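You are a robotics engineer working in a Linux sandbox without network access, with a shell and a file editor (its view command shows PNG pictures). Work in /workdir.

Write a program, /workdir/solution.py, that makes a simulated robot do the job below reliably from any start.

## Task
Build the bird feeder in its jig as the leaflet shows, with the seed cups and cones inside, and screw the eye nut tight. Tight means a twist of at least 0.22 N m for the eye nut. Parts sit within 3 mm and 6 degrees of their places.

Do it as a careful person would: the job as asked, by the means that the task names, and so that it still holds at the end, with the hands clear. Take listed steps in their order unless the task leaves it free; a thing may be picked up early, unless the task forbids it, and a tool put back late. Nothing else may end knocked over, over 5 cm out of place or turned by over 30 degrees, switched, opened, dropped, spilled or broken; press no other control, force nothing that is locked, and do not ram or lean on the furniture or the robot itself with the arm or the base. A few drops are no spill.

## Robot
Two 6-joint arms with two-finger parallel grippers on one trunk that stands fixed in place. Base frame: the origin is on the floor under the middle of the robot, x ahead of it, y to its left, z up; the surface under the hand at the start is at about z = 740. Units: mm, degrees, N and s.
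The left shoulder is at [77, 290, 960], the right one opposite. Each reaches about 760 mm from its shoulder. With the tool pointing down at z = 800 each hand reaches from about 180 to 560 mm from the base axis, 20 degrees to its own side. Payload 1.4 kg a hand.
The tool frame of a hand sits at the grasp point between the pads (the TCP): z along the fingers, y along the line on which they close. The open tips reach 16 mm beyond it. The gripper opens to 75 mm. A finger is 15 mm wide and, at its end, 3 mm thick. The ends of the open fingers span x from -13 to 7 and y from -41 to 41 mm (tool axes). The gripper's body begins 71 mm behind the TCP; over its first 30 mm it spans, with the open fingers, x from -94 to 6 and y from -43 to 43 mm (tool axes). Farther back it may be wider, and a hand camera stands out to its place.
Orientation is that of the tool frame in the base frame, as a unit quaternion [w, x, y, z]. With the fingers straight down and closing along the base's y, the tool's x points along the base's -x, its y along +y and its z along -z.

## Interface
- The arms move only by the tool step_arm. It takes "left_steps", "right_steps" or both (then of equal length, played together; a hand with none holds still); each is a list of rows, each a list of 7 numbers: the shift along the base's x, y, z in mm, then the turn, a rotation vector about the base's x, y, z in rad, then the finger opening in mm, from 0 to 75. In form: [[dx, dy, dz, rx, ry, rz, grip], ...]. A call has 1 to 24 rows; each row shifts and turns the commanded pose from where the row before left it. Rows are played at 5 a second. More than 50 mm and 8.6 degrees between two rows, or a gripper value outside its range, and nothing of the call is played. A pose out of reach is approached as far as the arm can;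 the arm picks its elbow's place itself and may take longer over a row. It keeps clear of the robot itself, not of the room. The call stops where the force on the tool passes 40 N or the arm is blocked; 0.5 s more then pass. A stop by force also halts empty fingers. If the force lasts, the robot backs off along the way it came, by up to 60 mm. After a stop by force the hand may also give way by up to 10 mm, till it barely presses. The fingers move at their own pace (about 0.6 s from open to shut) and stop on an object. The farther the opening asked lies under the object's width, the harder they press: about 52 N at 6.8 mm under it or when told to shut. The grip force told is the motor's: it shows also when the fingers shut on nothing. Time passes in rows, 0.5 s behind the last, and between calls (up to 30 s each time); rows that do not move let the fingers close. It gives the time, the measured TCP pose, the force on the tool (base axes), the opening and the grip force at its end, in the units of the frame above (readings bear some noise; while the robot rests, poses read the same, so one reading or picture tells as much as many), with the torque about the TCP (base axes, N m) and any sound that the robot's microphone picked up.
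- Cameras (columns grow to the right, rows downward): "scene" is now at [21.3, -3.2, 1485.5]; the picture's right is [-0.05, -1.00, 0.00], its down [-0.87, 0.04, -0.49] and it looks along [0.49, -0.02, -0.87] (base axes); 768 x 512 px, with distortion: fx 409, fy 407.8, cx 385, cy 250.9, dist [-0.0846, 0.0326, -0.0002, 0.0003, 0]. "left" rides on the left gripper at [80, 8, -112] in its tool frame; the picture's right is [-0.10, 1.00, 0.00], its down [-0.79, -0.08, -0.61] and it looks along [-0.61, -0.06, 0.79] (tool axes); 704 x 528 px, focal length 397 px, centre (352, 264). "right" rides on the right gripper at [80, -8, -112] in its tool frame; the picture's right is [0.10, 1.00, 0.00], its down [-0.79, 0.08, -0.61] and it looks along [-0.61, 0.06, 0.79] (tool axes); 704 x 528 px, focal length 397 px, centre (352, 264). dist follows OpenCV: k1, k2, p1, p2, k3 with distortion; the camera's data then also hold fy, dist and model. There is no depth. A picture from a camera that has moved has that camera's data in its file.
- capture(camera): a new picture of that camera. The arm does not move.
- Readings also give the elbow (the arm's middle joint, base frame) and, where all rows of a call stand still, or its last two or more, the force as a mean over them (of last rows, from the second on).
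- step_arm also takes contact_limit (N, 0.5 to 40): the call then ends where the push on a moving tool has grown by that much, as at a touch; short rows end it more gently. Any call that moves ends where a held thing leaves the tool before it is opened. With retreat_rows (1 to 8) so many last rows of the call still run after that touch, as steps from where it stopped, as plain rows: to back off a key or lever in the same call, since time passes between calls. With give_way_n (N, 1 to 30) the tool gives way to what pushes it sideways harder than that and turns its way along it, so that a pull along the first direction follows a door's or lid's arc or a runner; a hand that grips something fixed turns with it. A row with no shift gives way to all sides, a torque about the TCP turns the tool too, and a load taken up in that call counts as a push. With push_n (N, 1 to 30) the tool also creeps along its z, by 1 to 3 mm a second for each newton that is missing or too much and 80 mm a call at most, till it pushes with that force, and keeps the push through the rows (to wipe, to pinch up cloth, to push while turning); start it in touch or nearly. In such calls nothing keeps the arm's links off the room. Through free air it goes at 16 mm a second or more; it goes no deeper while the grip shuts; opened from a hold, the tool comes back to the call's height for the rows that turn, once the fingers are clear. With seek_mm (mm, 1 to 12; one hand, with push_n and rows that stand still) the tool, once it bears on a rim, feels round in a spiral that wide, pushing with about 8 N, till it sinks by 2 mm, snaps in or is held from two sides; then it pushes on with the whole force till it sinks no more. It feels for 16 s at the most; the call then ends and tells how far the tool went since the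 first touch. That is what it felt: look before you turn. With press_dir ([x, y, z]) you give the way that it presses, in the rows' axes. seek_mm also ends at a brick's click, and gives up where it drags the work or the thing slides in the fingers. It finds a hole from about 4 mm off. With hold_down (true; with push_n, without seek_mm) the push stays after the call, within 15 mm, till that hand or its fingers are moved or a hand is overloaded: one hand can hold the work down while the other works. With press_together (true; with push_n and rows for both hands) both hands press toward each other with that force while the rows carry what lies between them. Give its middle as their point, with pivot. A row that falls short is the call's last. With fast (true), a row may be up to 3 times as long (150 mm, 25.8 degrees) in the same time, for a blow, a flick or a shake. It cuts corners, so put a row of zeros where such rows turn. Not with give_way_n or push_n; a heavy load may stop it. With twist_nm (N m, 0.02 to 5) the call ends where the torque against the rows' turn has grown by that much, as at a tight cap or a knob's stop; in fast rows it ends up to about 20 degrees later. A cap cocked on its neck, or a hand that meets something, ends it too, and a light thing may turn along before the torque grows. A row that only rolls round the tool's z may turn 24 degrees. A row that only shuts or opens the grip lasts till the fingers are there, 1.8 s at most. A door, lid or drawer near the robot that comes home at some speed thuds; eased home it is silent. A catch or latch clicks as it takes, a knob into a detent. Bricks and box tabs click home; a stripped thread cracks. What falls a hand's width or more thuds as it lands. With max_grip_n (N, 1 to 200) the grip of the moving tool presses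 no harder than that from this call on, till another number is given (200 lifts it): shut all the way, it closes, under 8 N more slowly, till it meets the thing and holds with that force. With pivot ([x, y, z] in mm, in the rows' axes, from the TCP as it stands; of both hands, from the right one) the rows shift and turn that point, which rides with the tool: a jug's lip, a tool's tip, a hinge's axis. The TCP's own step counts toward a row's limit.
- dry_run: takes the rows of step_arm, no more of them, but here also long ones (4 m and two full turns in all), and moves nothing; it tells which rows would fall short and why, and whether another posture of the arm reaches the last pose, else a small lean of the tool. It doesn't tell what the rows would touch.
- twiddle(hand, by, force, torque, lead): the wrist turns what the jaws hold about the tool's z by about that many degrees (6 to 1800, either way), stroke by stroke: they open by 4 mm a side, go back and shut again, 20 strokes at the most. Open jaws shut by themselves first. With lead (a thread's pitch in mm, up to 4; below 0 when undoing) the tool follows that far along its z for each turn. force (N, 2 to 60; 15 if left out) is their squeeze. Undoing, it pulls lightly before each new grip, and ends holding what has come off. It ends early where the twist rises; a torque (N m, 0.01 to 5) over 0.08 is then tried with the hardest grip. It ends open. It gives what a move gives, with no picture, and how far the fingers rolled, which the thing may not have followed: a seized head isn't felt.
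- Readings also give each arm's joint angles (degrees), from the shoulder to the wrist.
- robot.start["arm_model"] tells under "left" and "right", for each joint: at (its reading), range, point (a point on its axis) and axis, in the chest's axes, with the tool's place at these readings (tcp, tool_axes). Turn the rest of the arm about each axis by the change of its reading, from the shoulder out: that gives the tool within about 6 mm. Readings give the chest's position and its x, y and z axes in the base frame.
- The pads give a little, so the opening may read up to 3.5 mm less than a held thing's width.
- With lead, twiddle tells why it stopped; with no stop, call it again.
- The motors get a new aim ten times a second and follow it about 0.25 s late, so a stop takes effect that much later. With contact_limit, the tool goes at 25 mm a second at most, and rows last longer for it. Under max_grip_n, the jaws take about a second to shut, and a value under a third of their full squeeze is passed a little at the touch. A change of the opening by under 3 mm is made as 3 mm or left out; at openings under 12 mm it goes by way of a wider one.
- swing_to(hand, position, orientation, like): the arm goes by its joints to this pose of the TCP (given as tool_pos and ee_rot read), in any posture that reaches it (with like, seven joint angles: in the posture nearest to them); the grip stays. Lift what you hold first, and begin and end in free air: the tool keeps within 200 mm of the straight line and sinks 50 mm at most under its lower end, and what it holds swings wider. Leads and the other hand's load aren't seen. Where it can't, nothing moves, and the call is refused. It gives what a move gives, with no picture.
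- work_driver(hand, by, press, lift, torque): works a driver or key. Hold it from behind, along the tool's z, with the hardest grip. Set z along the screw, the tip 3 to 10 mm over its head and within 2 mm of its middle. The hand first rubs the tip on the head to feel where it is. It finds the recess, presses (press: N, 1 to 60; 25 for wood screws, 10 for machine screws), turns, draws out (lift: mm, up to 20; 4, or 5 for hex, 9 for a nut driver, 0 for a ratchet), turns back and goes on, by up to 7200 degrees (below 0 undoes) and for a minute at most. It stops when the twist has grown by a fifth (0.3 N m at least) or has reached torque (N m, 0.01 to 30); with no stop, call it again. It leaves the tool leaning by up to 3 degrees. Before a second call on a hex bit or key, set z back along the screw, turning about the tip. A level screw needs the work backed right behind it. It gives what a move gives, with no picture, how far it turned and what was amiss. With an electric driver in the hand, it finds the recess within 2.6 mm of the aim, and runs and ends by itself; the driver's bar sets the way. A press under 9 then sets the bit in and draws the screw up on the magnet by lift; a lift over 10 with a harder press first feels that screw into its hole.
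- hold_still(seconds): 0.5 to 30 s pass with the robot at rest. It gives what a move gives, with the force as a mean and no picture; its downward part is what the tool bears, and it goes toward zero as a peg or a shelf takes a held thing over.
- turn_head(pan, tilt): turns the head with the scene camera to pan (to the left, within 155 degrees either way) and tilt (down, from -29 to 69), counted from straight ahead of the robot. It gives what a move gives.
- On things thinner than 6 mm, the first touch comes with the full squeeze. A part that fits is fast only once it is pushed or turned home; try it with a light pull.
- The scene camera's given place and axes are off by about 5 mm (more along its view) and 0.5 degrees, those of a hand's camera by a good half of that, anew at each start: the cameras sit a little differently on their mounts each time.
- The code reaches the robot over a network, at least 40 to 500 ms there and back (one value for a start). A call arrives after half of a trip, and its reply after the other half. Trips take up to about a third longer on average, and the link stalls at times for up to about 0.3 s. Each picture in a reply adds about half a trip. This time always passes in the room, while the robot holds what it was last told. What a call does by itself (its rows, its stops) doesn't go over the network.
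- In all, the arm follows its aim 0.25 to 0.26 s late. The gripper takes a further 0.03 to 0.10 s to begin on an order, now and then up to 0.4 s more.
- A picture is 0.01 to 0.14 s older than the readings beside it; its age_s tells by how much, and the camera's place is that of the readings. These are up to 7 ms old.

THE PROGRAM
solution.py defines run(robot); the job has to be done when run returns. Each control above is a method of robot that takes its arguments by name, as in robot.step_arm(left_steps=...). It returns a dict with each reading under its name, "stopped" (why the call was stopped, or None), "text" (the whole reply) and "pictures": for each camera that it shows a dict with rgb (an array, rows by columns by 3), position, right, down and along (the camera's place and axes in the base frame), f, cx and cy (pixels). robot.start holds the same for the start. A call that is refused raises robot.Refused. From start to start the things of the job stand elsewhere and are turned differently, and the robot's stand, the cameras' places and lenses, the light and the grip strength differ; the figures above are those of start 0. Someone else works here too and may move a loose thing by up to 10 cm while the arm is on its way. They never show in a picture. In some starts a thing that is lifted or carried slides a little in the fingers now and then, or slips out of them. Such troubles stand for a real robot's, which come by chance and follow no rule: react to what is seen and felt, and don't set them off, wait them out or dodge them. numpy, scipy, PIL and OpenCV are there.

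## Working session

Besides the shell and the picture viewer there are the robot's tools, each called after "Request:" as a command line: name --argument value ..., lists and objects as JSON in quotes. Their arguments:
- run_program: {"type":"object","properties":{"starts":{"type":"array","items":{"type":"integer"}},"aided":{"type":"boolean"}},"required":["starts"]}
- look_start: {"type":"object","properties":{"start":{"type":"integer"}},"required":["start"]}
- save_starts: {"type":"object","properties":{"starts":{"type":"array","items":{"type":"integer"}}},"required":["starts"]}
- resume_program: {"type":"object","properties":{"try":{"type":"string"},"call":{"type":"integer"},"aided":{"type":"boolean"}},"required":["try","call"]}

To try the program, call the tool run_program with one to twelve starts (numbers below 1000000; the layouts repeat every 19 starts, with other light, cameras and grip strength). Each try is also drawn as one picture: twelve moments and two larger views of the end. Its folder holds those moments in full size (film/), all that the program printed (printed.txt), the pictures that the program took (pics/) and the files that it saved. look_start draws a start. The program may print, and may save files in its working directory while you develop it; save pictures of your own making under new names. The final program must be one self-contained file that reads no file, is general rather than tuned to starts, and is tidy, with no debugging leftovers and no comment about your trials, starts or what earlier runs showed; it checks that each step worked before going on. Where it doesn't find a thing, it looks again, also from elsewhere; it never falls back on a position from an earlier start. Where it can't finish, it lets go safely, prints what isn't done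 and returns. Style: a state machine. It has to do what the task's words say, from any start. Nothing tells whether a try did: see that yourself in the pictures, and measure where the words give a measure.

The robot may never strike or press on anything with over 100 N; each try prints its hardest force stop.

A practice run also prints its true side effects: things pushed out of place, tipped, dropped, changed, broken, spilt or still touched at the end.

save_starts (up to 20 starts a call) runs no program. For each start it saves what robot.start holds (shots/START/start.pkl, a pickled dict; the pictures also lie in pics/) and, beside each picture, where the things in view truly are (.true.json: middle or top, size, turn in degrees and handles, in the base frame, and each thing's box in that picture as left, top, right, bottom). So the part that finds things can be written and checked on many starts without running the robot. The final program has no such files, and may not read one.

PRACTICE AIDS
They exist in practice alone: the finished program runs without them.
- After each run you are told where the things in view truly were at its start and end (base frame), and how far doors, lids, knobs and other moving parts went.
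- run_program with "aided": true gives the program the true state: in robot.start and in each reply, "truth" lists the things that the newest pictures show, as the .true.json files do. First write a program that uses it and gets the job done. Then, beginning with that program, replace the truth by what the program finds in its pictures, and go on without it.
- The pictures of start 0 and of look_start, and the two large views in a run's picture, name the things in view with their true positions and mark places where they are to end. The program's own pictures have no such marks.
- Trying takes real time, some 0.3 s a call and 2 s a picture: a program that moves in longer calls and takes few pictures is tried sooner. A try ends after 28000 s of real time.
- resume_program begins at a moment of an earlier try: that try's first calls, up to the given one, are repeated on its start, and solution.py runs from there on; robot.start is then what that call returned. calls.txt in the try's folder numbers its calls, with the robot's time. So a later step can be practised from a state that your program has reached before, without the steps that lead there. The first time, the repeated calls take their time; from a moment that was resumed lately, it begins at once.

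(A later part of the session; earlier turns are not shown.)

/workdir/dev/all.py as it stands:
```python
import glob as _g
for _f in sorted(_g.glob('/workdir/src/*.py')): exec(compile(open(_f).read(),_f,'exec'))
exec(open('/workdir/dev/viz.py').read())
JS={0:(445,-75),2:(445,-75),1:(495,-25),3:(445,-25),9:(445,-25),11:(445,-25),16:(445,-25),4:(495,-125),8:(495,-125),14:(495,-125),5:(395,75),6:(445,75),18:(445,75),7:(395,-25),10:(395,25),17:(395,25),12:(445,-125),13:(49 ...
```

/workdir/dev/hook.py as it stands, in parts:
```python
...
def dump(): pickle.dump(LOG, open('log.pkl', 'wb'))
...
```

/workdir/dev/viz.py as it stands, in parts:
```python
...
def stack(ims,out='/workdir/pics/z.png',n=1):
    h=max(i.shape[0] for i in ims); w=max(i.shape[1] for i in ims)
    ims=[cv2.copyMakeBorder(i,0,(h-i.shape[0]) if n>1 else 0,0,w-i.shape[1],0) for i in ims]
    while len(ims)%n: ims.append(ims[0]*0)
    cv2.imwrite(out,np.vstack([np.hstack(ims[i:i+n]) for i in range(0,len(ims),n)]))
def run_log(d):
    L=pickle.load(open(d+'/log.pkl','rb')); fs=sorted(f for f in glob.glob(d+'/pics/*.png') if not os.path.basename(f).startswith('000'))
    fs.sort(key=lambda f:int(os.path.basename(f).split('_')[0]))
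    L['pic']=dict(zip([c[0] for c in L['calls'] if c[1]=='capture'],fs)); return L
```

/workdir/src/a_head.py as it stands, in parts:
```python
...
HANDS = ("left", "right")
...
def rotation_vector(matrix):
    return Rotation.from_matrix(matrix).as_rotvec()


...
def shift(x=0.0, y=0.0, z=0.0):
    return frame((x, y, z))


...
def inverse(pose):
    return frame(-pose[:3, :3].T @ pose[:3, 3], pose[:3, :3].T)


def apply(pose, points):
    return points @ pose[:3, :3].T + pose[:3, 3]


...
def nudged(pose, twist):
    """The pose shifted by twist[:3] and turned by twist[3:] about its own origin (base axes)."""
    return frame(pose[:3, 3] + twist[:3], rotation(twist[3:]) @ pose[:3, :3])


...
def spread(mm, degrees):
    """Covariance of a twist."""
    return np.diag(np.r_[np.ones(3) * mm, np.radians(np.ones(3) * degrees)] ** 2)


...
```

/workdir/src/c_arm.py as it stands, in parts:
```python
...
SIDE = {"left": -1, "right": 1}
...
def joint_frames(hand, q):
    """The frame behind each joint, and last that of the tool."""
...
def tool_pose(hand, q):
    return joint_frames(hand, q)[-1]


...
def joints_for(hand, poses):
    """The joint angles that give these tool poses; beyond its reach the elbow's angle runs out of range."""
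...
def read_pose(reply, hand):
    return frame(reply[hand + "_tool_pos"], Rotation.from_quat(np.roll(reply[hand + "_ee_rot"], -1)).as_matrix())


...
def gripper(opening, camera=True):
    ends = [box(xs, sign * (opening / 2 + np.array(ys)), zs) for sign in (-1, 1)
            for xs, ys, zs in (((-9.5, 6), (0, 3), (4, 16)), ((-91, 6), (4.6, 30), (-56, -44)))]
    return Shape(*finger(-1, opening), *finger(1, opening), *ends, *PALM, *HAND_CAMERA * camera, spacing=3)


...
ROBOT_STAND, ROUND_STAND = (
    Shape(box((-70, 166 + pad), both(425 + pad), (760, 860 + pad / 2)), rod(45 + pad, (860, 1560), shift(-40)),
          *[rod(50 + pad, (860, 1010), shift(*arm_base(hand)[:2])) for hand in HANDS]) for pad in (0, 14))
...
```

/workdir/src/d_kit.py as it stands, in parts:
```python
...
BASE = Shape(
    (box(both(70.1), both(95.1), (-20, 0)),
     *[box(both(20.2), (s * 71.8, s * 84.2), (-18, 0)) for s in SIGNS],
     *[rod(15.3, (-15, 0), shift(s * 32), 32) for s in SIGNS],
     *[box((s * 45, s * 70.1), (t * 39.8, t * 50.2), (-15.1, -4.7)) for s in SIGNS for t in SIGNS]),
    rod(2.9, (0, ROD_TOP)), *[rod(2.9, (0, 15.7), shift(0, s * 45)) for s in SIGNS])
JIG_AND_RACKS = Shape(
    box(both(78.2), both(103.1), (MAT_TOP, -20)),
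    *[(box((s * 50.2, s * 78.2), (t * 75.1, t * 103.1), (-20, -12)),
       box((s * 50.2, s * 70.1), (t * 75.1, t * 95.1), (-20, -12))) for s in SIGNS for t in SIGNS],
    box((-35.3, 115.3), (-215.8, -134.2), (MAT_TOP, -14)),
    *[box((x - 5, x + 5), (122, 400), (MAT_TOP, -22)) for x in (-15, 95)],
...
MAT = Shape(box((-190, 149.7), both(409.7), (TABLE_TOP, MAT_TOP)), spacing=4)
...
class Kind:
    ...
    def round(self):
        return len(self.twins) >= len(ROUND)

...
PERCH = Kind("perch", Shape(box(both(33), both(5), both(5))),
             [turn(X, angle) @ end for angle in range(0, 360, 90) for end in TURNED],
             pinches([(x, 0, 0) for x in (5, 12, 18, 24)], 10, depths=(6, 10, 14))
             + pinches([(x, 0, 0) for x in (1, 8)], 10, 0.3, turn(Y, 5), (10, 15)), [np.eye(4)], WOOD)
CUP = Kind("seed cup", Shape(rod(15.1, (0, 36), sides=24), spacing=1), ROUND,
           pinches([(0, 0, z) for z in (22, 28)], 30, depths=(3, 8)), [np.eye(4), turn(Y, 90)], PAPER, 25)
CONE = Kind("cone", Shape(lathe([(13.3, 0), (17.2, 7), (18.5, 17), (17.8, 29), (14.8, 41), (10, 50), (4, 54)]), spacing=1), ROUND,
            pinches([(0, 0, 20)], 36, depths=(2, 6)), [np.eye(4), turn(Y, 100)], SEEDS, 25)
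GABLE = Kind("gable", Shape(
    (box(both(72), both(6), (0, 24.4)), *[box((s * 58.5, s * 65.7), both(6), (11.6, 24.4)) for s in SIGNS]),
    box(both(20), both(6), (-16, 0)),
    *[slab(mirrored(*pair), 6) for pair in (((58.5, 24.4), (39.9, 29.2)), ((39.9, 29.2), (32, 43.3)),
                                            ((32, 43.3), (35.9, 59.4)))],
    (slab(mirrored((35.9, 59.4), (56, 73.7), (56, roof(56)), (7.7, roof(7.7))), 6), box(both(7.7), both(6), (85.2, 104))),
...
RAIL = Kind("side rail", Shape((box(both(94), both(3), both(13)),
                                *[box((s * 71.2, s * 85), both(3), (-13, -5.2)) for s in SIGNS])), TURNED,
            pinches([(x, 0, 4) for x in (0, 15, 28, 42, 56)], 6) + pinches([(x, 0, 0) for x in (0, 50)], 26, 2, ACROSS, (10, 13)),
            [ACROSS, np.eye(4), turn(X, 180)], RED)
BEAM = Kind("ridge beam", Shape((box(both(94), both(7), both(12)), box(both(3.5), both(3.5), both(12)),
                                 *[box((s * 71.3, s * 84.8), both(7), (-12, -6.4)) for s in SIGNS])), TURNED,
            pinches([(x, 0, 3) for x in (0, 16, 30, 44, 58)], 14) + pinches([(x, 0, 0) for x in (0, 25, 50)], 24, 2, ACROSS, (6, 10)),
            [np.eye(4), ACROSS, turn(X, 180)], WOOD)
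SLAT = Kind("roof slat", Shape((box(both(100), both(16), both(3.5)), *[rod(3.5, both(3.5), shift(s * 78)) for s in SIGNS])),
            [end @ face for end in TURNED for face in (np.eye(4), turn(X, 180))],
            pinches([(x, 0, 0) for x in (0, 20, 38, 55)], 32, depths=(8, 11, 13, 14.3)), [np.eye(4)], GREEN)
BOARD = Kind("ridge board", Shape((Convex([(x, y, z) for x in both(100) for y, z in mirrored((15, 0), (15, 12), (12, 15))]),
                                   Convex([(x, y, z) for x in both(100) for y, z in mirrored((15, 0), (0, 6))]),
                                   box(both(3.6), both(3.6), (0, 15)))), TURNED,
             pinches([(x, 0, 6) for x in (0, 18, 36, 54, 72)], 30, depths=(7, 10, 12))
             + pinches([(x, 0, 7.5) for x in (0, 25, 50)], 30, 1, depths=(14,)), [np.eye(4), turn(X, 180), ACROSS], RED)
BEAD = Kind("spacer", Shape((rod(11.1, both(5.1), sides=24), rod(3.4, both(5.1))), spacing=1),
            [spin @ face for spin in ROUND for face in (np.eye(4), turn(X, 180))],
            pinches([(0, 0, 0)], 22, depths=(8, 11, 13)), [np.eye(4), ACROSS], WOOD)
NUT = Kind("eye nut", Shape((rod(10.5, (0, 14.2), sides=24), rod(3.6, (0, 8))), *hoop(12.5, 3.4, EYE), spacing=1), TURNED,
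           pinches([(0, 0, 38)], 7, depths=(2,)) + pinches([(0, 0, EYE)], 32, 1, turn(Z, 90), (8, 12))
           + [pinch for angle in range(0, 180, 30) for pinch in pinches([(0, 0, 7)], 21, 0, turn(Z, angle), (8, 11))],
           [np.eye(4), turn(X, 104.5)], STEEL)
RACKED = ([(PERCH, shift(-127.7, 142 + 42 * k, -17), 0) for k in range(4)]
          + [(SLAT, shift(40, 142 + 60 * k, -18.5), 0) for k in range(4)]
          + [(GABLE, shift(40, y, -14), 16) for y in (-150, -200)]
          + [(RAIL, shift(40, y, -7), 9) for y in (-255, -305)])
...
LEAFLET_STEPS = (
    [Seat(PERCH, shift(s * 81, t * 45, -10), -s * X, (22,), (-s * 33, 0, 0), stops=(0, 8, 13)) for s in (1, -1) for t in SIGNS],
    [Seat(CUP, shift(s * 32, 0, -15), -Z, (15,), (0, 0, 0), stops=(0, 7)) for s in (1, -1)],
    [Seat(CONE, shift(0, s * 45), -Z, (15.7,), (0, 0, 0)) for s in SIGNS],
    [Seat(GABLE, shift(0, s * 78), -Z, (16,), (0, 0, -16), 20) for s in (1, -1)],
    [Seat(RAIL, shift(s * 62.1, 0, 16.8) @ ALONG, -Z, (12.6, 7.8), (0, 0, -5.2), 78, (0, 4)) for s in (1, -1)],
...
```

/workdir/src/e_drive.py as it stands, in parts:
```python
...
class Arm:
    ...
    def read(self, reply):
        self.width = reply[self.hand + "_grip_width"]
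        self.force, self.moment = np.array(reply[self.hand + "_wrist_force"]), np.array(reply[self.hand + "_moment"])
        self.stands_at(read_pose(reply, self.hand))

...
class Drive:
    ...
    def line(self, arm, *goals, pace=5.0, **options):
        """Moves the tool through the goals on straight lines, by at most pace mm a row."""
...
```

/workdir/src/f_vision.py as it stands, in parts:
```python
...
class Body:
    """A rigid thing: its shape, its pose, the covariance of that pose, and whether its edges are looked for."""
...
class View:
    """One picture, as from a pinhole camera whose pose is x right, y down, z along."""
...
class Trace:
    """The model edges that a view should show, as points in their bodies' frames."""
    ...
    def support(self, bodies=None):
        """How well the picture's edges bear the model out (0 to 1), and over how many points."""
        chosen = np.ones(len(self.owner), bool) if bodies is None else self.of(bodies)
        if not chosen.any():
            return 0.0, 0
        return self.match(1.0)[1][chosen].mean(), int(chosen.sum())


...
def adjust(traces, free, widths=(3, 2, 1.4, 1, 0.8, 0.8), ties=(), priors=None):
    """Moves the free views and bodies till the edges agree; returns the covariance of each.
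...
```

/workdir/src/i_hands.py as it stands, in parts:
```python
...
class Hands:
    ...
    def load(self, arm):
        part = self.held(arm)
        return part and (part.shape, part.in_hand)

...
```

```bash
cd /workdir; export OMP_NUM_THREADS=1; grep -n "for 11 call 444" -A6 runs/022_start79/printed.txt | cut -c1-200; cat > dev/t29.py <<'EOF'
# belief of the aim against the integrated command, at the snapshots
exec(open('/workdir/dev/all.py').read())
import pickle
np.set_printoptions(precision=2,suppress=True,linewidth=200)
L=pickle.load(open(sys.argv[1]+'/log.pkl','rb')); cmd={}
for n,name,k,r in L['calls']:
    for h in HANDS:
        if name=='step_arm' and h+'_steps' in k:
            rows=np.array(k[h+'_steps'])[:,:6]
            if h not in cmd or r['stopped']: cmd[h]=read_pose(r,h); print(n,h,'reset'); continue
            for t in rows: cmd[h]=nudged(cmd[h],t)
    if n in L['snaps']:
        S=pickle.loads(L['snaps'][n]); s='%4d'%n
        for a in S['arms']:
            h=a['hand']
            if h in cmd:
                B=tool_pose(h,a['aim']); s+='  %s %s %s drift %s'%(h[0],(B[:3,3]-cmd[h][:3,3]).round(1),(rotation_vector(cmd[h][:3,:3].T@B[:3,:3])*57.3).round(1),a['state'][6:12].round(1))
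        print(s)
EOF
python3 dev/t29.py runs/022_start79 | cut -c1-200 | head -70
```

```text
240:   == take side rail [  40 -305   -7] for 11 call 444 cost 2.3 right g [17.3  0.   9.7] z [ 0.2  0.  -1. ] [-0.   0.2 -1. ] stop 0 sl 42  1s
241-      look r#447 d2.6/0.7 | [-1.1 -0.2  2.5  1.   0.9 -0.1] s0.87
242-      look r#449 d2.1/0.3 | [ 1.4  0.1 -2.5 -0.9 -1.3 -0. ] s0.87
243-   shut [-8.   0.9 -2.7  0.3 -0.8 -0.2] 5.3 6 [ 0.5  0.2 -0.1]
244-      look r#454 d0.9/0.1 | [-0.5  0.4  6.6  1.2 -0.8  0.1] s0.76
245-   -- fit side rail [  37 -306   31] for 11 call 454 cost 3.6 right g [-23.8   0.4  -0.5] z [ 0.2  0.  -1. ] [ 0.   0.1 -1. ] stop 4 sl 44  0s
246-      look r#459 d1.3/1.1 l#460 d3.2/0.6 | [ 0.8 -1.1 -6.7 -1.7 -1.8 -0.5] s0.75
1 left reset
2 right reset
  15  l [-0.7 -0.2  1.3] [ 0.6 -0.4  0.6] drift [0. 0. 0. 0. 0. 0.]  r [-1.9  0.3 -0.2] [-0.4  0.1 -0.5] drift [0. 0. 0. 0. 0. 0.]
  24  l [-0.7 -0.2  1.3] [ 0.6 -0.4  0.6] drift [ 0.  -0.   0.   0.1 -0.   0. ]  r [-1.9  0.3 -0.2] [-0.4  0.1 -0.5] drift [ 0.1 -0.   0.   0.   0.  -0.1]
  34  l [-0.7 -0.2  1.3] [ 0.6 -0.4  0.6] drift [ 0.  -0.   0.   0.1 -0.   0. ]  r [-1.9  0.3 -0.2] [-0.4  0.1 -0.5] drift [-0.1  0.3  0.2  0.1  0.3 -0.2]
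  54  l [-0.7 -0.2  1.3] [ 0.6 -0.4  0.6] drift [-0.   0.1  0.   0.2  0.1 -0. ]  r [-0.6  0.5  2.1] [-0.5 -0.3 -0.4] drift [-0.1  0.3 -0.7  0.5  0.1  0. ]
  65  l [-0.7 -0.2  1.3] [ 0.6 -0.4  0.6] drift [ 0.1  0.2 -0.  -0.1  0.2  0. ]  r [-0.6  0.5  2.1] [-0.5 -0.3 -0.4] drift [-0.1  0.3 -0.6  0.5  0.1  0. ]
  76  l [-0.7 -0.2  1.3] [ 0.6 -0.4  0.6] drift [-0.1  0.  -0.1 -0.  -0.3  0.1]  r [-0.6  0.5  2.1] [-0.5 -0.3 -0.4] drift [-0.1  0.3 -0.6  0.5  0.1  0. ]
  86  l [-0.7 -0.2  1.3] [ 0.6 -0.4  0.6] drift [ 0.  -0.  -0.1  0.2 -0.2  0.1]  r [-0.6  0.5  2.1] [-0.5 -0.3 -0.4] drift [-0.1  0.3 -0.5  0.4  0.1  0. ]
 107  l [ 0.1 -0.   1.7] [ 0.7 -0.5  0.5] drift [-0.1  0.3 -0.   0.1  0.1 -0.3]  r [-0.6  0.5  2.1] [-0.5 -0.3 -0.4] drift [-0.1  0.1 -0.1 -0.3 -0.7 -0. ]
 118  l [ 0.1 -0.   1.7] [ 0.7 -0.5  0.5] drift [-0.1  0.5  0.2 -0.2  0.  -0. ]  r [-0.6  0.5  2.1] [-0.5 -0.3 -0.4] drift [-0.1  0.1 -0.1 -0.3 -0.7 -0. ]
 130  l [ 0.1 -0.   1.7] [ 0.7 -0.5  0.5] drift [ 0.1 -0.1 -0.  -0.3 -0.4  0.3]  r [-0.6  0.5  2.1] [-0.5 -0.3 -0.4] drift [-0.1  0.1 -0.1 -0.3 -0.7 -0. ]
 140  l [ 0.1 -0.   1.7] [ 0.7 -0.5  0.5] drift [ 0.1  0.1 -0.  -0.1  0.3  0.1]  r [-0.6  0.5  2.1] [-0.5 -0.3 -0.4] drift [-0.1  0.1 -0.1 -0.3 -0.7 -0. ]
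 160  l [-1.1  0.9  0.7] [ 0.6 -0.4  0.6] drift [-0.1  0.3  0.2  0.   0.5 -0.1]  r [-0.6  0.5  2.1] [-0.5 -0.3 -0.4] drift [ 0.1 -0.1 -0.   0.  -0.2 -0.4]
 171  l [-1.1  0.9  0.7] [ 0.6 -0.4  0.6] drift [-0.  0.  0.  0.  0. -0.]  r [-0.6  0.5  2.1] [-0.5 -0.3 -0.4] drift [-0.1  0.1  0.3 -0.1  0.5 -0.1]
 182  l [-1.1  0.9  0.7] [ 0.6 -0.4  0.6] drift [-0.  0.  0.  0.  0. -0.]  r [-0.6  0.5  2.1] [-0.5 -0.3 -0.4] drift [ 0.  -0.1 -0.2 -0.1 -0.2  0.3]
 192  l [-1.1  0.9  0.7] [ 0.6 -0.4  0.6] drift [ 0.1 -0.  -0.1 -0.1  0.1  0. ]  r [-0.6  0.5  2.1] [-0.5 -0.3 -0.4] drift [ 0.  -0.1 -0.2 -0.1 -0.2  0.3]
 210  l [-1.7  1.   0.7] [ 0.5 -0.4  0.6] drift [-0.1  0.1  0.2 -0.1  0.4 -0.1]  r [-0.6  0.5  2.1] [-0.5 -0.3 -0.4] drift [-0.  -0.2 -0.2  0.2  0.4 -0.1]
 220  l [-1.7  1.   0.7] [ 0.5 -0.4  0.6] drift [-0.1  0.1  0.2 -0.1  0.4 -0.1]  r [-0.6  0.5  2.1] [-0.5 -0.3 -0.4] drift [ 0.2 -0.1 -0.3 -0.2 -0.2  0.2]
 248  l [-1.7  1.   0.7] [ 0.5 -0.4  0.6] drift [ 0.2 -0.  -0.1  0.4  0.2 -0.3]  r [-2.2  0.  -1.1] [-0.3  0.  -0.5] drift [ 0.2 -0.1  0.2  0.2 -0.2 -0.2]
 259  l [-1.7  1.   0.7] [ 0.5 -0.4  0.6] drift [ 0.2 -0.1  0.1  0.2 -0.   0.1]  r [-2.2  0.  -1.1] [-0.3  0.  -0.5] drift [ 0.2 -0.1  0.2  0.2 -0.2 -0.2]
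 279  l [-2.1  1.5 -0.4] [ 0.4 -0.3  0.6] drift [ 0.2  0.2  0.5 -0.4  0.5  0.3]  r [-2.2  0.  -1.1] [-0.3  0.  -0.5] drift [ 0. -0.  0.  0. -0. -0.]
 291  l [-2.1  1.5 -0.4] [ 0.4 -0.3  0.6] drift [ 0.  0.  0. -0.  0.  0.]  r [-2.2  0.  -1.1] [-0.3  0.  -0.5] drift [-0.1  0.1 -0.1 -0.3  0.5 -0.1]
 297  l [-2.1  1.5 -0.4] [ 0.4 -0.3  0.6] drift [ 0.1  0.6  0.1 -0.8  0.  -0.7]  r [-2.2  0.  -1.1] [-0.3  0.  -0.5] drift [-0.1 -0.2  0.3  0.1 -0.3  0.1]
 317  l [-2.1  1.5 -0.4] [ 0.4 -0.3  0.6] drift [ 0.   0.7 -0.  -0.8  0.  -0.8]  r [-2.  -0.2 -1.7] [-0.3  0.  -0.6] drift [-0.1 -0.   0.3 -0.1 -0.2  0.1]
 328  l [-2.1  1.5 -0.4] [ 0.4 -0.3  0.6] drift [ 0.1 -0.2 -0.1 -0.3 -0.4  0.3]  r [-2.  -0.2 -1.7] [-0.3  0.  -0.6] drift [-0.1 -0.   0.3 -0.1 -0.2  0.1]
 333  l [-2.1  1.5 -0.4] [ 0.4 -0.3  0.6] drift [-0.  -0.2  0.1 -0.1  0.4  0.1]  r [-2.  -0.2 -1.7] [-0.3  0.  -0.6] drift [ 0.   0.2  0.5 -0.8  0.5 -0.9]
 352  l [-0.2  1.4  0.1] [ 0.6 -0.6  0.5] drift [-0.1 -0.1  0.  -0.1  0.2  0.1]  r [-2.  -0.2 -1.7] [-0.3  0.  -0.6] drift [-0.   0.2  0.5 -0.8  0.5 -1. ]
 362  l [-0.2  1.4  0.1] [ 0.6 -0.6  0.5] drift [-0.1 -0.1  0.  -0.1  0.2  0.1]  r [-2.  -0.2 -1.7] [-0.3  0.  -0.6] drift [-0.   0.1 -0.2  0.3 -0.   0.1]
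 383  l [-0.2  1.4  0.1] [ 0.6 -0.6  0.5] drift [-0.1 -0.1 -0.1  0.1 -0.3  0.2]  r [-1.6  0.9 -0.8] [-0.4  0.2 -0.5] drift [0.1 0.3 0.1 0.3 0.3 0.2]
 393  l [-0.2  1.4  0.1] [ 0.6 -0.6  0.5] drift [-0.1 -0.1 -0.1  0.1 -0.3  0.2]  r [-1.6  0.9 -0.8] [-0.4  0.2 -0.5] drift [ 0.  -0.1 -0.1  0.1 -0.2  0.1]
 411  l [-0.2  1.4  0.1] [ 0.6 -0.6  0.5] drift [-0.   0.   0.4 -0.3 -0.2  0.1]  r [-1.4  0.8 -0.3] [-0.4  0.1 -0.6] drift [-0.1  0.1 -0.   0.1  0.1  0.1]
 421  l [-0.2  1.4  0.1] [ 0.6 -0.6  0.5] drift [-0.   0.   0.4 -0.3 -0.2  0.1]  r [-1.4  0.8 -0.3] [-0.4  0.1 -0.6] drift [ 0.1 -0.1 -0.3  0.4 -0.3  0.2]
 425  l [-0.2  1.4  0.1] [ 0.6 -0.6  0.5] drift [ 0.1  0.3  0.1 -0.5  0.3 -0.6]  r [-1.4  0.8 -0.3] [-0.4  0.1 -0.6] drift [ 0.2  0.2 -0.4  0.   0.6  0.2]
 444  l [-0.2  1.4  0.1] [ 0.6 -0.6  0.5] drift [ 0.   0.3  0.2 -0.7  0.3 -0.7]  r [-0.5  0.5  1.6] [-0.1 -0.  -0.7] drift [ 0.3  0.1 -0.1 -0.1  0.5  0.1]
 454  l [-0.2  1.4  0.1] [ 0.6 -0.6  0.5] drift [ 0.   0.3  0.2 -0.7  0.3 -0.7]  r [-0.5  0.5  1.6] [-0.1 -0.  -0.7] drift [ 0.2 -0.  -0.4  0.2 -0.4  0.3]
 460  l [-0.2  1.4  0.1] [ 0.6 -0.6  0.5] drift [ 0.2  0.4  0.3 -0.2  0.5  0. ]  r [-0.5  0.5  1.6] [-0.1 -0.  -0.7] drift [ 0.2 -0.1  0.2 -0.2  0.8  0.3]
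 540  l [-0.2  1.4  0.1] [ 0.6 -0.6  0.5] drift [ 0.2  0.4  0.5 -0.5  0.5 -0.1]  r [-2.9 -0.6 -0.1] [-0.4 -0.1 -0.3] drift [ 0.3 -0.1  0.5 -0.5  0.6  0.5]
 550  l [-0.2  1.4  0.1] [ 0.6 -0.6  0.5] drift [ 0.2  0.4  0.5 -0.5  0.5 -0.1]  r [-2.9 -0.6 -0.1] [-0.4 -0.1 -0.3] drift [ 0.2 -0.  -0.3  0.4 -0.8  0.5]
 583  l [-0.2  1.4  0.1] [ 0.6 -0.6  0.5] drift [ 0.2  0.3  0.5 -0.5  0.5 -0.1]  r [-3.1 -0.4 -0.9] [-0.6 -0.1 -0.4] drift [ 0.3 -0.1  0.4 -0.3  0.5  0.4]
 588  l [-0.2  1.4  0.1] [ 0.6 -0.6  0.5] drift [-0.1 -0.1 -0.3  0.6 -0.9 -0.4]  r [-3.1 -0.4 -0.9] [-0.6 -0.1 -0.4] drift [ 0.3 -0.1  0.3 -0.3  0.5  0.4]
 599  l [-0.2  1.4  0.1] [ 0.6 -0.6  0.5] drift [ 0.2 -0.4  0.2 -0.1 -0.3  0.1]  r [-3.1 -0.4 -0.9] [-0.6 -0.1 -0.4] drift [ 0.  -0.6  0.5 -0.3 -0.5  0.1]
 604  l [-0.2  1.4  0.1] [ 0.6 -0.6  0.5] drift [-0.2 -0.2 -0.3  0.6 -1.  -0.5]  r [-3.1 -0.4 -0.9] [-0.6 -0.1 -0.4] drift [ 0.  -0.6  0.5 -0.3 -0.5  0.1]
 615  l [-0.2  1.4  0.1] [ 0.6 -0.6  0.5] drift [ 0.1 -0.4  0.2 -0.1 -0.4  0.1]  r [-3.1 -0.4 -0.9] [-0.6 -0.1 -0.4] drift [ 0.1 -0.6  0.5 -0.4 -0.4 -0. ]
 620  l [-0.2  1.4  0.1] [ 0.6 -0.6  0.5] drift [-0.2 -0.1 -0.1  0.1 -0.7 -0.4]  r [-3.1 -0.4 -0.9] [-0.6 -0.1 -0.4] drift [ 0.1 -0.6  0.5 -0.4 -0.4 -0. ]
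 631  l [-0.2  1.4  0.1] [ 0.6 -0.6  0.5] drift [ 0.1 -0.4  0.2 -0.1 -0.3  0.1]  r [-3.1 -0.4 -0.9] [-0.6 -0.1 -0.4] drift [-0.1 -0.6  0.5 -0.3 -0.5  0.1]
 641  l [-0.2  1.4  0.1] [ 0.6 -0.6  0.5] drift [-0.3 -0.  -0.3  0.4 -0.5 -0.4]  r [-3.1 -0.4 -0.9] [-0.6 -0.1 -0.4] drift [-0.1 -0.6  0.5 -0.3 -0.5  0.1]
 665  l [-1.3 -0.1  0.8] [ 0.5 -0.7  0.4] drift [ 0.3 -0.1  0.   0.1  0.5 -0. ]  r [-3.1 -0.4 -0.9] [-0.6 -0.1 -0.4] drift [ 0.2  0.1  0.4 -0.3  0.4 -0.4]
 667  l [-1.3 -0.1  0.8] [ 0.5 -0.7  0.4] drift [ 0.3 -0.1  0.   0.1  0.5 -0. ]  r [-3.1 -0.4 -0.9] [-0.6 -0.1 -0.4] drift [ 0.2  0.1  0.4 -0.3  0.4 -0.4]
 678  l [-1.3 -0.1  0.8] [ 0.5 -0.7  0.4] drift [ 0.1 -0.1 -0.1 -0.1 -0.4  0.1]  r [-3.1 -0.4 -0.9] [-0.6 -0.1 -0.4] drift [-0.1 -0.3  0.2 -0.2 -0.5  0.1]
 680  l [-1.3 -0.1  0.8] [ 0.5 -0.7  0.4] drift [ 0.1 -0.1 -0.1 -0.1 -0.4  0.1]  r [-3.1 -0.4 -0.9] [-0.6 -0.1 -0.4] drift [-0.1 -0.3  0.2 -0.2 -0.4  0.1]
 691  l [-1.3 -0.1  0.8] [ 0.5 -0.7  0.4] drift [ 0.1 -0.1 -0.1 -0.  -0.4  0.1]  r [-3.1 -0.4 -0.9] [-0.6 -0.1 -0.4] drift [-0.2 -0.3  0.2 -0.2 -0.3  0. ]
 693  l [-1.3 -0.1  0.8] [ 0.5 -0.7  0.4] drift [ 0.1 -0.1 -0.1 -0.  -0.4  0.1]  r [-3.1 -0.4 -0.9] [-0.6 -0.1 -0.4] drift [-0.2 -0.3  0.2 -0.2 -0.3  0. ]
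 704  l [-1.3 -0.1  0.8] [ 0.5 -0.7  0.4] drift [ 0.1  0.  -0.1 -0.1 -0.4  0.1]  r [-3.1 -0.4 -0.9] [-0.6 -0.1 -0.4] drift [-0.2 -0.3  0.2 -0.1 -0.5  0.1]
 714  l [-1.3 -0.1  0.8] [ 0.5 -0.7  0.4] drift [ 0.1 -0.  -0.3  0.4 -0.2  0.2]  r [-3.1 -0.4 -0.9] [-0.6 -0.1 -0.4] drift [-0.2 -0.3  0.2 -0.1 -0.5  0.1]
 732  l [-1.3 -0.1  0.8] [ 0.5 -0.7  0.4] drift [-0.  0.  0. -0. -0. -0.]  r [-3.1 -0.4 -0.9] [-0.6 -0.1 -0.4] drift [-0.2  0.1 -0.1  0.8 -1.  -0.7]
 822  l [-1.3 -0.1  0.8] [ 0.5 -0.7  0.4] drift [ 0.5 -0.   0.6 -0.5  0.5 -0.2]  r [-1.3  1.6  4.9] [-0.6 -0.2 -0.5] drift [ 0.1  0.  -0.1  0.1  0.2  0. ]
 841  l [-1.3 -0.1  0.8] [ 0.5 -0.7  0.4] drift [ 0.1  0.2  0.5  0.2 -0.  -0.5]  r [-1.3  1.6  4.9] [-0.6 -0.2 -0.5] drift [-0.  -0.   0.   0.  -0.1 -0. ]
 869  l [-1.3  0.8 -2.2] [ 0.6 -0.5  0.2] drift [ 0.   0.1 -0.1 -0.2  0.2  0.2]  r [-1.3  1.6  4.9] [-0.6 -0.2 -0.5] drift [ 0.2  0.   0.2  0.1  0.2 -0.5]
 871  l [-1.3  0.8 -2.2] [ 0.6 -0.5  0.2] drift [ 0.   0.1 -0.1 -0.2  0.2  0.2]  r [-1.3  1.6  4.9] [-0.6 -0.2 -0.5] drift [ 0.2  0.   0.1  0.1  0.2 -0.5]
 882  l [-1.3  0.8 -2.2] [ 0.6 -0.5  0.2] drift [ 0.1 -0.2  0.  -0.1 -0.4  0.1]  r [-1.3  1.6  4.9] [-0.6 -0.2 -0.5] drift [-0.1 -0.4  0.3 -0.2 -0.5  0.1]
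 884  l [-1.3  0.8 -2.2] [ 0.6 -0.5  0.2] drift [ 0.1 -0.2  0.  -0.1 -0.4  0.1]  r [-1.3  1.6  4.9] [-0.6 -0.2 -0.5] drift [-0.1 -0.4  0.3 -0.2 -0.5  0.1]
 895  l [-1.3  0.8 -2.2] [ 0.6 -0.5  0.2] drift [ 0.1 -0.1 -0.  -0.1 -0.3  0.1]  r [-1.3  1.6  4.9] [-0.6 -0.2 -0.5] drift [-0.1 -0.4  0.3 -0.3 -0.3  0.1]
 897  l [-1.3  0.8 -2.2] [ 0.6 -0.5  0.2] drift [ 0.1 -0.1 -0.  -0.1 -0.3  0.1]  r [-1.3  1.6  4.9] [-0.6 -0.2 -0.5] drift [-0.1 -0.4  0.3 -0.3 -0.3  0.1]
 908  l [-1.3  0.8 -2.2] [ 0.6 -0.5  0.2] drift [ 0.1 -0.1  0.  -0.1 -0.4  0.1]  r [-1.3  1.6  4.9] [-0.6 -0.2 -0.5] drift [-0.1 -0.4  0.2 -0.2 -0.5  0.2]
 918  l [-1.3  0.8 -2.2] [ 0.6 -0.5  0.2] drift [ 0.   0.1 -0.4  0.  -0.1  0.3]  r [-1.3  1.6  4.9] [-0.6 -0.2 -0.5] drift [-0.1 -0.4  0.2 -0.2 -0.5  0.2]
 939  l [-1.7  0.8 -2.9] [ 0.8 -0.4  0.3] drift [-0.   0.2  0.5 -0.5  0.3  0. ]  r [-1.3  1.6  4.9] [-0.6 -0.2 -0.5] drift [ 0.2  0.4  0.8 -1.2  0.6 -0.7]
 950  l [-1.7  0.8 -2.9] [ 0.8 -0.4  0.3] drift [ 0.1 -0.2  0.1 -0.2 -0.3  0.1]  r [-1.3  1.6  4.9] [-0.6 -0.2 -0.5] drift [ 0.1 -0.4  0.3 -0.2 -0.4  0.2]
 960  l [-1.7  0.8 -2.9] [ 0.8 -0.4  0.3] drift [ 0.1 -0.2  0.1 -0.2 -0.3  0.1]  r [-1.3  1.6  4.9] [-0.6 -0.2 -0.5] drift [-0.   0.2  0.6 -0.5  0.4  0. ]
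 984  l [-1.7  0.8 -2.9] [ 0.8 -0.4  0.3] drift [-0.4  0.4  0.8 -2.1 -0.7 -1.5]  r [-2.6 -0.2  3.6] [-0.6 -0.  -0.3] drift [ 0.   0.2  0.6 -0.5  0.6  0.1]
```

```bash
cd /workdir; awk '/for 11 call 460/,/side rail is in/' runs/022_start79/printed.txt | cut -c1-170
```

```text
   -- fit side rail [-64  -1 126] for 11 call 460 cost 1.2 right g [-25.    0.1   4.6] z [ 0.   0.1 -1. ] [ 0.   0.2 -1. ] stop 0 sl 43  0s
      look r#462 d0.3/0.3 l#463 d0.5/0.1 | [-0.  -0.3 -0.7 -0.2 -0.2  0. ] s0.81
      look r#465 d2.6/0.1 l#466 d0.4/0.1 | [ 2.1 -2.1 -0.5 -0.5 -0.4 -0.2] s0.79
   hover [  1.5  -0.4 -14.1   1.7  -0.4 -14.3] tilt [-0.1  0.1 -0.1] F [-1.1 -0.4  0. ]
   hover [  1.9   0.  -14.3   1.4   0.  -14.3] tilt [-0.   0.2  0.2] F [ 2.5  1.2 -0.3]
   hover [  0.8  -0.7 -15.4   0.4  -0.7 -15.1] tilt [0.1 0.2 0.1] F [1.5 0.7 0.6]
   down  [ 0.2 -0.3 -8.7  0.6 -0.3 -9.2] tilt [-0.2 -0.1 -0.1] F [0.2 0.8 1.9]
      look r#471 d1.8/0.2 l#472 d0.3/0.1 | [ 0.9 -1.5 -0.4 -0.1  0.1 -0.2] s0.77
   seen  [-0.4 -1.8 -8.5 -0.7 -1.8 -8.6] tilt [-0.  -0.   0.1] F [0.2 0.8 1.9]
      look r#473 d0.1/0.0 l#474 d0.1/0.0 | [-0.  -0.1 -0.   0.  -0.1  0. ] s0.77
   hover [  0.6  -0.8 -10.3   0.5  -0.8 -10.5] tilt [-0.1  0.2  0.1] F [-0.2  0.   0.1]
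   down  [ 0.7  0.  -7.7  0.6  0.  -7.4] tilt [0.1 0.  0.1] F [-0.8 -1.1  9.8]
      look r#478 d1.6/0.3 l#479 d0.7/0.0 | [ 1.2 -0.4 -1.  -0.3  0.1 -0.3] s0.77
   hover [-0.2 -0.3 -9.9 -0.  -0.3 -9.6] tilt [ 0.1  0.2 -0.1] F [-1.9  0.   0.1]
   down  [ 0.6 -0.2 -7.4  0.7 -0.2 -7.2] tilt [ 0.1 -0.  -0. ] F [-2.2 -1.   8.5]
      look r#483 d1.0/0.2 l#484 d0.8/0.0 | [ 0.6 -0.9 -0.4 -0.4 -0.2 -0.1] s0.77
   hover [  0.2   0.8 -10.9  -0.3   0.8 -11.2] tilt [-0.1 -0.   0.2] F [ 0.5  1.  -0.2]
   down  [ 1.2 -0.8 -8.2  0.7 -0.8 -7.6] tilt [ 0.2 -0.3  0.2] F [-3.  -2.   8.4]
      look r#488 d1.5/0.4 l#489 d0.6/0.0 | [ 1.  -1.4 -1.1 -0.3 -0.1 -0.2] s0.76
   hover [  0.1   0.3 -10.2  -0.8   0.3  -9.9] tilt [ 0.1 -0.2  0.3] F [-1.8 -2.3 -0.6]
   down  [ 0.6  0.5 -7.5 -0.2  0.5 -7.4] tilt [ 0.  -0.3  0.3] F [2.  0.3 9.9]
      look r#493 d0.4/0.1 l#494 d0.8/0.1 | [ 0.1 -1.2 -0.4 -0.4 -0.3  0.1] s0.75
   hover [ 1.  -0.5 -9.4  1.  -0.5 -9.6] tilt [-0.1 -0.  -0. ] F [-0.4  0.1 -0.5]
   down  [ 0.6 -0.6 -7.5 -0.2 -0.6 -7.1] tilt [ 0.1 -0.1  0.3] F [-2.6 -1.4  7.1]
      look r#498 d1.6/0.1 l#499 d0.8/0.1 | [ 0.7 -0.7 -0.7 -0.4  0.2 -0.2] s0.77
   hover [  0.6   0.7 -10.8  -0.3   0.7 -11.1] tilt [-0.1 -0.2  0.3] F [ 0.4 -0.5 -0.7]
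   down  [ 1.5 -0.2 -8.  -0.3 -0.2 -7.7] tilt [ 0.1 -0.2  0.7] F [ 1.7  0.9 11.1]
      look r#503 d0.5/0.2 l#504 d0.7/0.1 | [ 0.4 -0.4 -0.9 -0.3 -0.1 -0.1] s0.76
   hover [  0.7   0.6 -10.3  -0.2   0.6  -9.9] tilt [ 0.2 -0.1  0.3] F [-1.  -0.2 -1.1]
   down  [ 1.9  0.6 -7.5  0.6  0.6 -7.3] tilt [0.1 0.  0.5] F [-1.9 -0.8  6.5]
      look r#508 d1.6/0.3 l#509 d0.6/0.0 | [ 1.1 -2.8 -0.9 -0.4 -0.2 -0.1] s0.77
   hover [  0.1  -0.3 -10.3   0.1  -0.3 -10. ] tilt [0.1 0.1 0. ] F [-2.1 -0.3 -0.3]
   down  [ 0.7 -0.8 -7.  -0.2 -0.8 -6.8] tilt [ 0.1 -0.2  0.3] F [-1.3 -0.4  8.9]
      look r#513 d0.3/0.2 l#514 d0.4/0.1 | [ 0.5 -0.1 -0.6 -0.6 -0.2 -0. ] s0.77
   hover [  0.2  -0.6 -10.5   0.8  -0.6 -10.8] tilt [-0.1 -0.  -0.2] F [-1.4  0.1 -0.6]
   down  [ 0.2 -1.1 -7.1  0.8 -1.1 -7.3] tilt [-0.1  0.  -0.2] F [-1.1  1.9 12.4]
      look r#518 d0.9/0.2 l#519 d0.4/0.0 | [ 0.7 -1.1 -1.  -0.9 -0.1 -0.2] s0.77
   hover [  1.2  -0.4 -11.1   0.6  -0.4 -11.1] tilt [ 0.  -0.3  0.2] F [-1.4 -1.  -0.1]
   down  [ 2.1 -0.9 -7.3  0.7 -0.9 -7.2] tilt [ 0.  -0.3  0.5] F [-2.3 -0.5  5.7]
      look r#523 d1.0/0.2 l#524 d0.5/0.0 | [ 0.7 -1.3 -0.8 -0.8 -0.  -0.1] s0.75
   hover [  0.4  -0.1 -10.9   1.1  -0.1 -11.1] tilt [-0.1 -0.  -0.2] F [-0.1 -0.8 -0.2]
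   down  [ 0.2 -1.8 -7.1  0.1 -1.8 -7. ] tilt [ 0.  -0.2  0. ] F [ 0.1  1.5 12. ]
      look r#528 d1.4/0.3 l#529 d0.4/0.0 | [ 1.2 -1.3 -0.8 -0.8 -0.2 -0.2] s0.77
   hover [-0.1  0.4 -9.6  0.2  0.4 -9.5] tilt [ 0.   0.2 -0.1] F [-1.6 -1.1 -0.3]
   down  [ 0.7  1.4 -2.8  1.2  1.4 -2.9] tilt [-0.   0.  -0.2] F [ 0.7  0.3 -0.6]
      look r#532 d2.2/0.2 l#533 d0.6/0.0 | [ 1.2 -1.7 -0.7 -0.2 -0.1 -0.1] s0.73
   seen  [-0.3 -0.3 -2.3 -0.1 -0.3 -1.8] tilt [ 0.2 -0.1 -0.1] F [ 0.7  0.3 -0.6]
   push 0 [-0.1 -0.4 -0.4 -0.2 -0.4 -0.2] tilt [ 0.1 -0.3  0. ] F [1.2 1.4 6.4]
      look r#538 d2.0/0.6 l#539 d0.5/0.0 | [-0.4 -0.2 -0.3 -0.4  1.2  0.2] s0.82
   END   [ 0.1 -0.6 -0.9  0.6 -0.6  0.5] tilt [ 0.5  0.8 -0.2] F [ 0.9  0.5 -0.5]
A side rail is in.
```

```bash
cd /workdir; export OMP_NUM_THREADS=1; cat dev/viz.py | head -70; python3 -c "import matplotlib; print(matplotlib.__version__)"
```

```text
import json,glob,pickle,time,os,sys
np.set_printoptions(precision=2, suppress=True, linewidth=200)
def load(f):
    c=json.load(open(f[:-4]+'.json')); c['rgb']=cv2.imread(f)[...,::-1]; return c
def overlay(view,bodies,s=2,crop=None,traced=None,pitch=2,label=None):
    tr=Trace(view,bodies,traced,pitch)
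    x0,y0,x1,y1=crop or (0,0,*view.size)
    im=view.rgb[y0:y1,x0:x1,::-1]; im=(im/np.percentile(im,99.5)).clip(0,1)**.8*255
    im=cv2.resize(im.astype(np.uint8),None,fx=s,fy=s,interpolation=cv2.INTER_CUBIC)
    for p in tr.pixels:
        q=((p-(x0,y0)+.5)*s-.5).round().astype(int)
        if 0<=q[0]<im.shape[1] and 0<=q[1]<im.shape[0]: im[q[1],q[0]]=(255,255,0)
    if label: cv2.putText(im,label,(4,14),0,.5,(0,255,255),1)
    return im
def stack(ims,out='/workdir/pics/z.png',n=1):
    h=max(i.shape[0] for i in ims); w=max(i.shape[1] for i in ims)
    ims=[cv2.copyMakeBorder(i,0,(h-i.shape[0]) if n>1 else 0,0,w-i.shape[1],0) for i in ims]
    while len(ims)%n: ims.append(ims[0]*0)
    cv2.imwrite(out,np.vstack([np.hstack(ims[i:i+n]) for i in range(0,len(ims),n)]))
def run_log(d):
    L=pickle.load(open(d+'/log.pkl','rb')); fs=sorted(f for f in glob.glob(d+'/pics/*.png') if not os.path.basename(f).startswith('000'))
    fs.sort(key=lambda f:int(os.path.basename(f).split('_')[0]))
    L['pic']=dict(zip([c[0] for c in L['calls'] if c[1]=='capture'],fs)); return LTraceback (most recent call last):
  File "<string>", line 1, in <module>
    import matplotlib; print(matplotlib.__version__)
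    ^^^^^^^^^^^^^^^^^
ModuleNotFoundError: No module named 'matplotlib'
```

```bash
cd /workdir; export OMP_NUM_THREADS=1; cat > dev/t30.py <<'EOF'
# camera fixes from landmarks alone, with their covariance and the arm's history
exec(open('/workdir/dev/all.py').read())
KINDS = {k.name: k for k in (PERCH, CUP, CONE, GABLE, RAIL, BEAM, SLAT, BOARD, BEAD, NUT)}
for d in sys.argv[1:]:
    L=run_log(d); out=[]
    for k in L['looks']:
        kit=k['kit']; racked=[(kd.name,kit@p) for kd,p,_ in RACKED]+[(s.kind.name,kit@s.pose) for st in LEAFLET_STEPS for s in st if s.kind is not CONE]
        parts=[Body(KINDS[name].shape,p,traced=(not f) and any(name==n and np.linalg.norm(p[:3,3]-q[:3,3])<.01 for n,q in racked)) for name,p,f in k['parts']]
        bodies=[Body(BASE,kit),Body(JIG_AND_RACKS,kit),Body(MAT,kit),Body(ROBOT_STAND,np.eye(4),traced=False)]+parts+[Body(gripper(round(x[2]),False),x[1],traced=False) for x in k['arms'].values()]
        for n,cam,pose in k['views']:
            v=View(load(L['pic'][n])); v.pose=pose; v.cov=spread(10,2)
            tr=Trace(v,bodies)
            if len(tr.owner)<60: continue
            cov=adjust([tr],[v],(1.4,1,.8,.8))[v]
            q,_,w,mount,state=k['arms'][cam]
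            out.append(dict(n=n,hand=cam,q=q,cam=v.pose,cov=cov,sup=tr.support(),mount=mount,state=state,held=w,pred=k['before'][cam][0],joint=pose,kit=kit))
    calls=[(n,{h:joints_for(h,read_pose(r,h)) for h in HANDS},{h:np.r_[r[h+'_wrist_force'],r[h+'_moment']] for h in HANDS},k) for n,name,k,r in L['calls'] if 'left_tool_pos' in r]
    pickle.dump((out,calls),open(d+'/fixes.pkl','wb')); print(d,len(out))
EOF
time (python3 dev/t30.py runs/022_start{77,79,81} & python3 dev/t30.py runs/022_start{86,88,94}; wait)
```

```text
runs/022_start86 101
runs/022_start88 69
runs/022_start94 15
runs/022_start77 88
runs/022_start79 370
runs/022_start81 24
real	0m14.197s
user	0m18.367s
sys	0m0.365s
```

```bash
cd /workdir; export OMP_NUM_THREADS=1; cat > dev/plot.py <<'EOF'
def scatter(x,y,c=None,size=(300,230),xl=None,yl=None,label=''):
    x,y=np.asarray(x,float),np.asarray(y,float); W,H=size; im=np.full((H,W,3),255,np.uint8)
    xl=xl or (x.min()-1e-3,x.max()+1e-3); yl=yl or (y.min()-1e-3,y.max()+1e-3)
    f=lambda a,b:(int(8+(a-xl[0])/(xl[1]-xl[0])*(W-16)),int(H-8-(b-yl[0])/(yl[1]-yl[0])*(H-16)))
    cv2.line(im,f(0,yl[0]),f(0,yl[1]),(200,200,200)); cv2.line(im,f(xl[0],0),f(xl[1],0),(200,200,200))
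    cols=[(200,0,0),(0,0,220),(0,150,0),(0,150,220),(180,0,180),(120,120,0)]
    for i,(a,b) in enumerate(zip(x,y)): cv2.circle(im,f(a,np.clip(b,*yl)),2,cols[int(c[i])%6] if c is not None else cols[0],-1)
    cv2.putText(im,'%s x[%.2f,%.2f] y[%.1f,%.1f]'%(label,*xl,*yl),(3,12),0,.38,(0,0,0),1); cv2.rectangle(im,(0,0),(W-1,H-1),(0,0,0))
    return im
MASSES=[(1,(0,0,130),.8),(2,(-20,0,130),.6),(3,(-20,0,50),.35),(4,(0,0,0),.35),(5,(0,0,60),.7),(5,(110,0,50),.1)]
def joint_axes(hand,q):
    F=joint_frames(hand,q); return F,F[range(6),:3,(2,1,1,1,0,2)]*np.array([SIDE[hand],1,1,1,SIDE[hand],SIDE[hand]])[:,None]
def gravity(hand,q):
    F,ax=joint_axes(hand,q); t=np.zeros(6)
    for link,p,m in MASSES:
        c=apply(F[link],np.array(p,float))
        for j in range(link+1): t[j]+=ax[j]@np.cross(c-F[j,:3,3],(0,0,-9.81*m))/1000
    return t
EOF
cat > dev/t31.py <<'EOF'
exec(open('/workdir/dev/all.py').read()); exec(open('/workdir/dev/plot.py').read())
fixes,calls=pickle.load(open(sys.argv[1]+'/fixes.pkl','rb')); ims=[]
for hand in HANDS:
    fs=[f for f in fixes if f['hand']==hand and np.sqrt(np.linalg.eigvalsh(f['cov'][:3,:3])[-1])<.5 and f['sup'][0]>.4]
    st=fs[-1]['state']; D=[];T=[];S=[]
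    for f in fs:
        bare=shift(*-st[12:15])@f['cam']@inverse(f['mount'])@inverse(nudged(np.eye(4),st[15:]))
        D.append(joints_for(hand,bare)-f['q']-st[:6]); T.append(gravity(hand,f['q']))
        qs=np.array([c[1][hand] for c in calls if c[0]<f['n']]+[f['q']]); s=np.zeros(6)
        for dq in np.diff(qs,axis=0): s=(s+dq/.5).clip(-1,1)
        S.append(s)
    D,T,S=map(np.array,(D,T,S)); print(hand,len(fs),st.round(2),D.std(0))
    ims+=[scatter(T[:,j] if j else S[:,0],D[:,j],S[:,j]>0,yl=(-2,2),label='%s j%d'%(hand[0],j+1)) for j in range(6)]
stack(ims,n=6)
EOF
python3 dev/t31.py runs/022_start79
```

```text
left 185 [-0.54 -0.13  0.03  2.84 -0.42  0.98  0.09 -0.14  0.01 -0.1  -0.35  0.09 -1.43 11.87 -3.48  0.22 -0.08 -0.55 -0.   -0.   -0.  ] [0.26 0.34 0.4  0.65 0.46 0.37]
right 181 [ 0.43 -0.13  0.53  0.19  1.66 -1.16 -0.07 -0.33  0.16 -0.11 -0.38  0.01 -8.86 14.12 -1.27 -0.59 -0.14 -1.64  0.   -0.01 -0.  ] [0.18 0.3  0.44 0.45 0.51 0.36]
```

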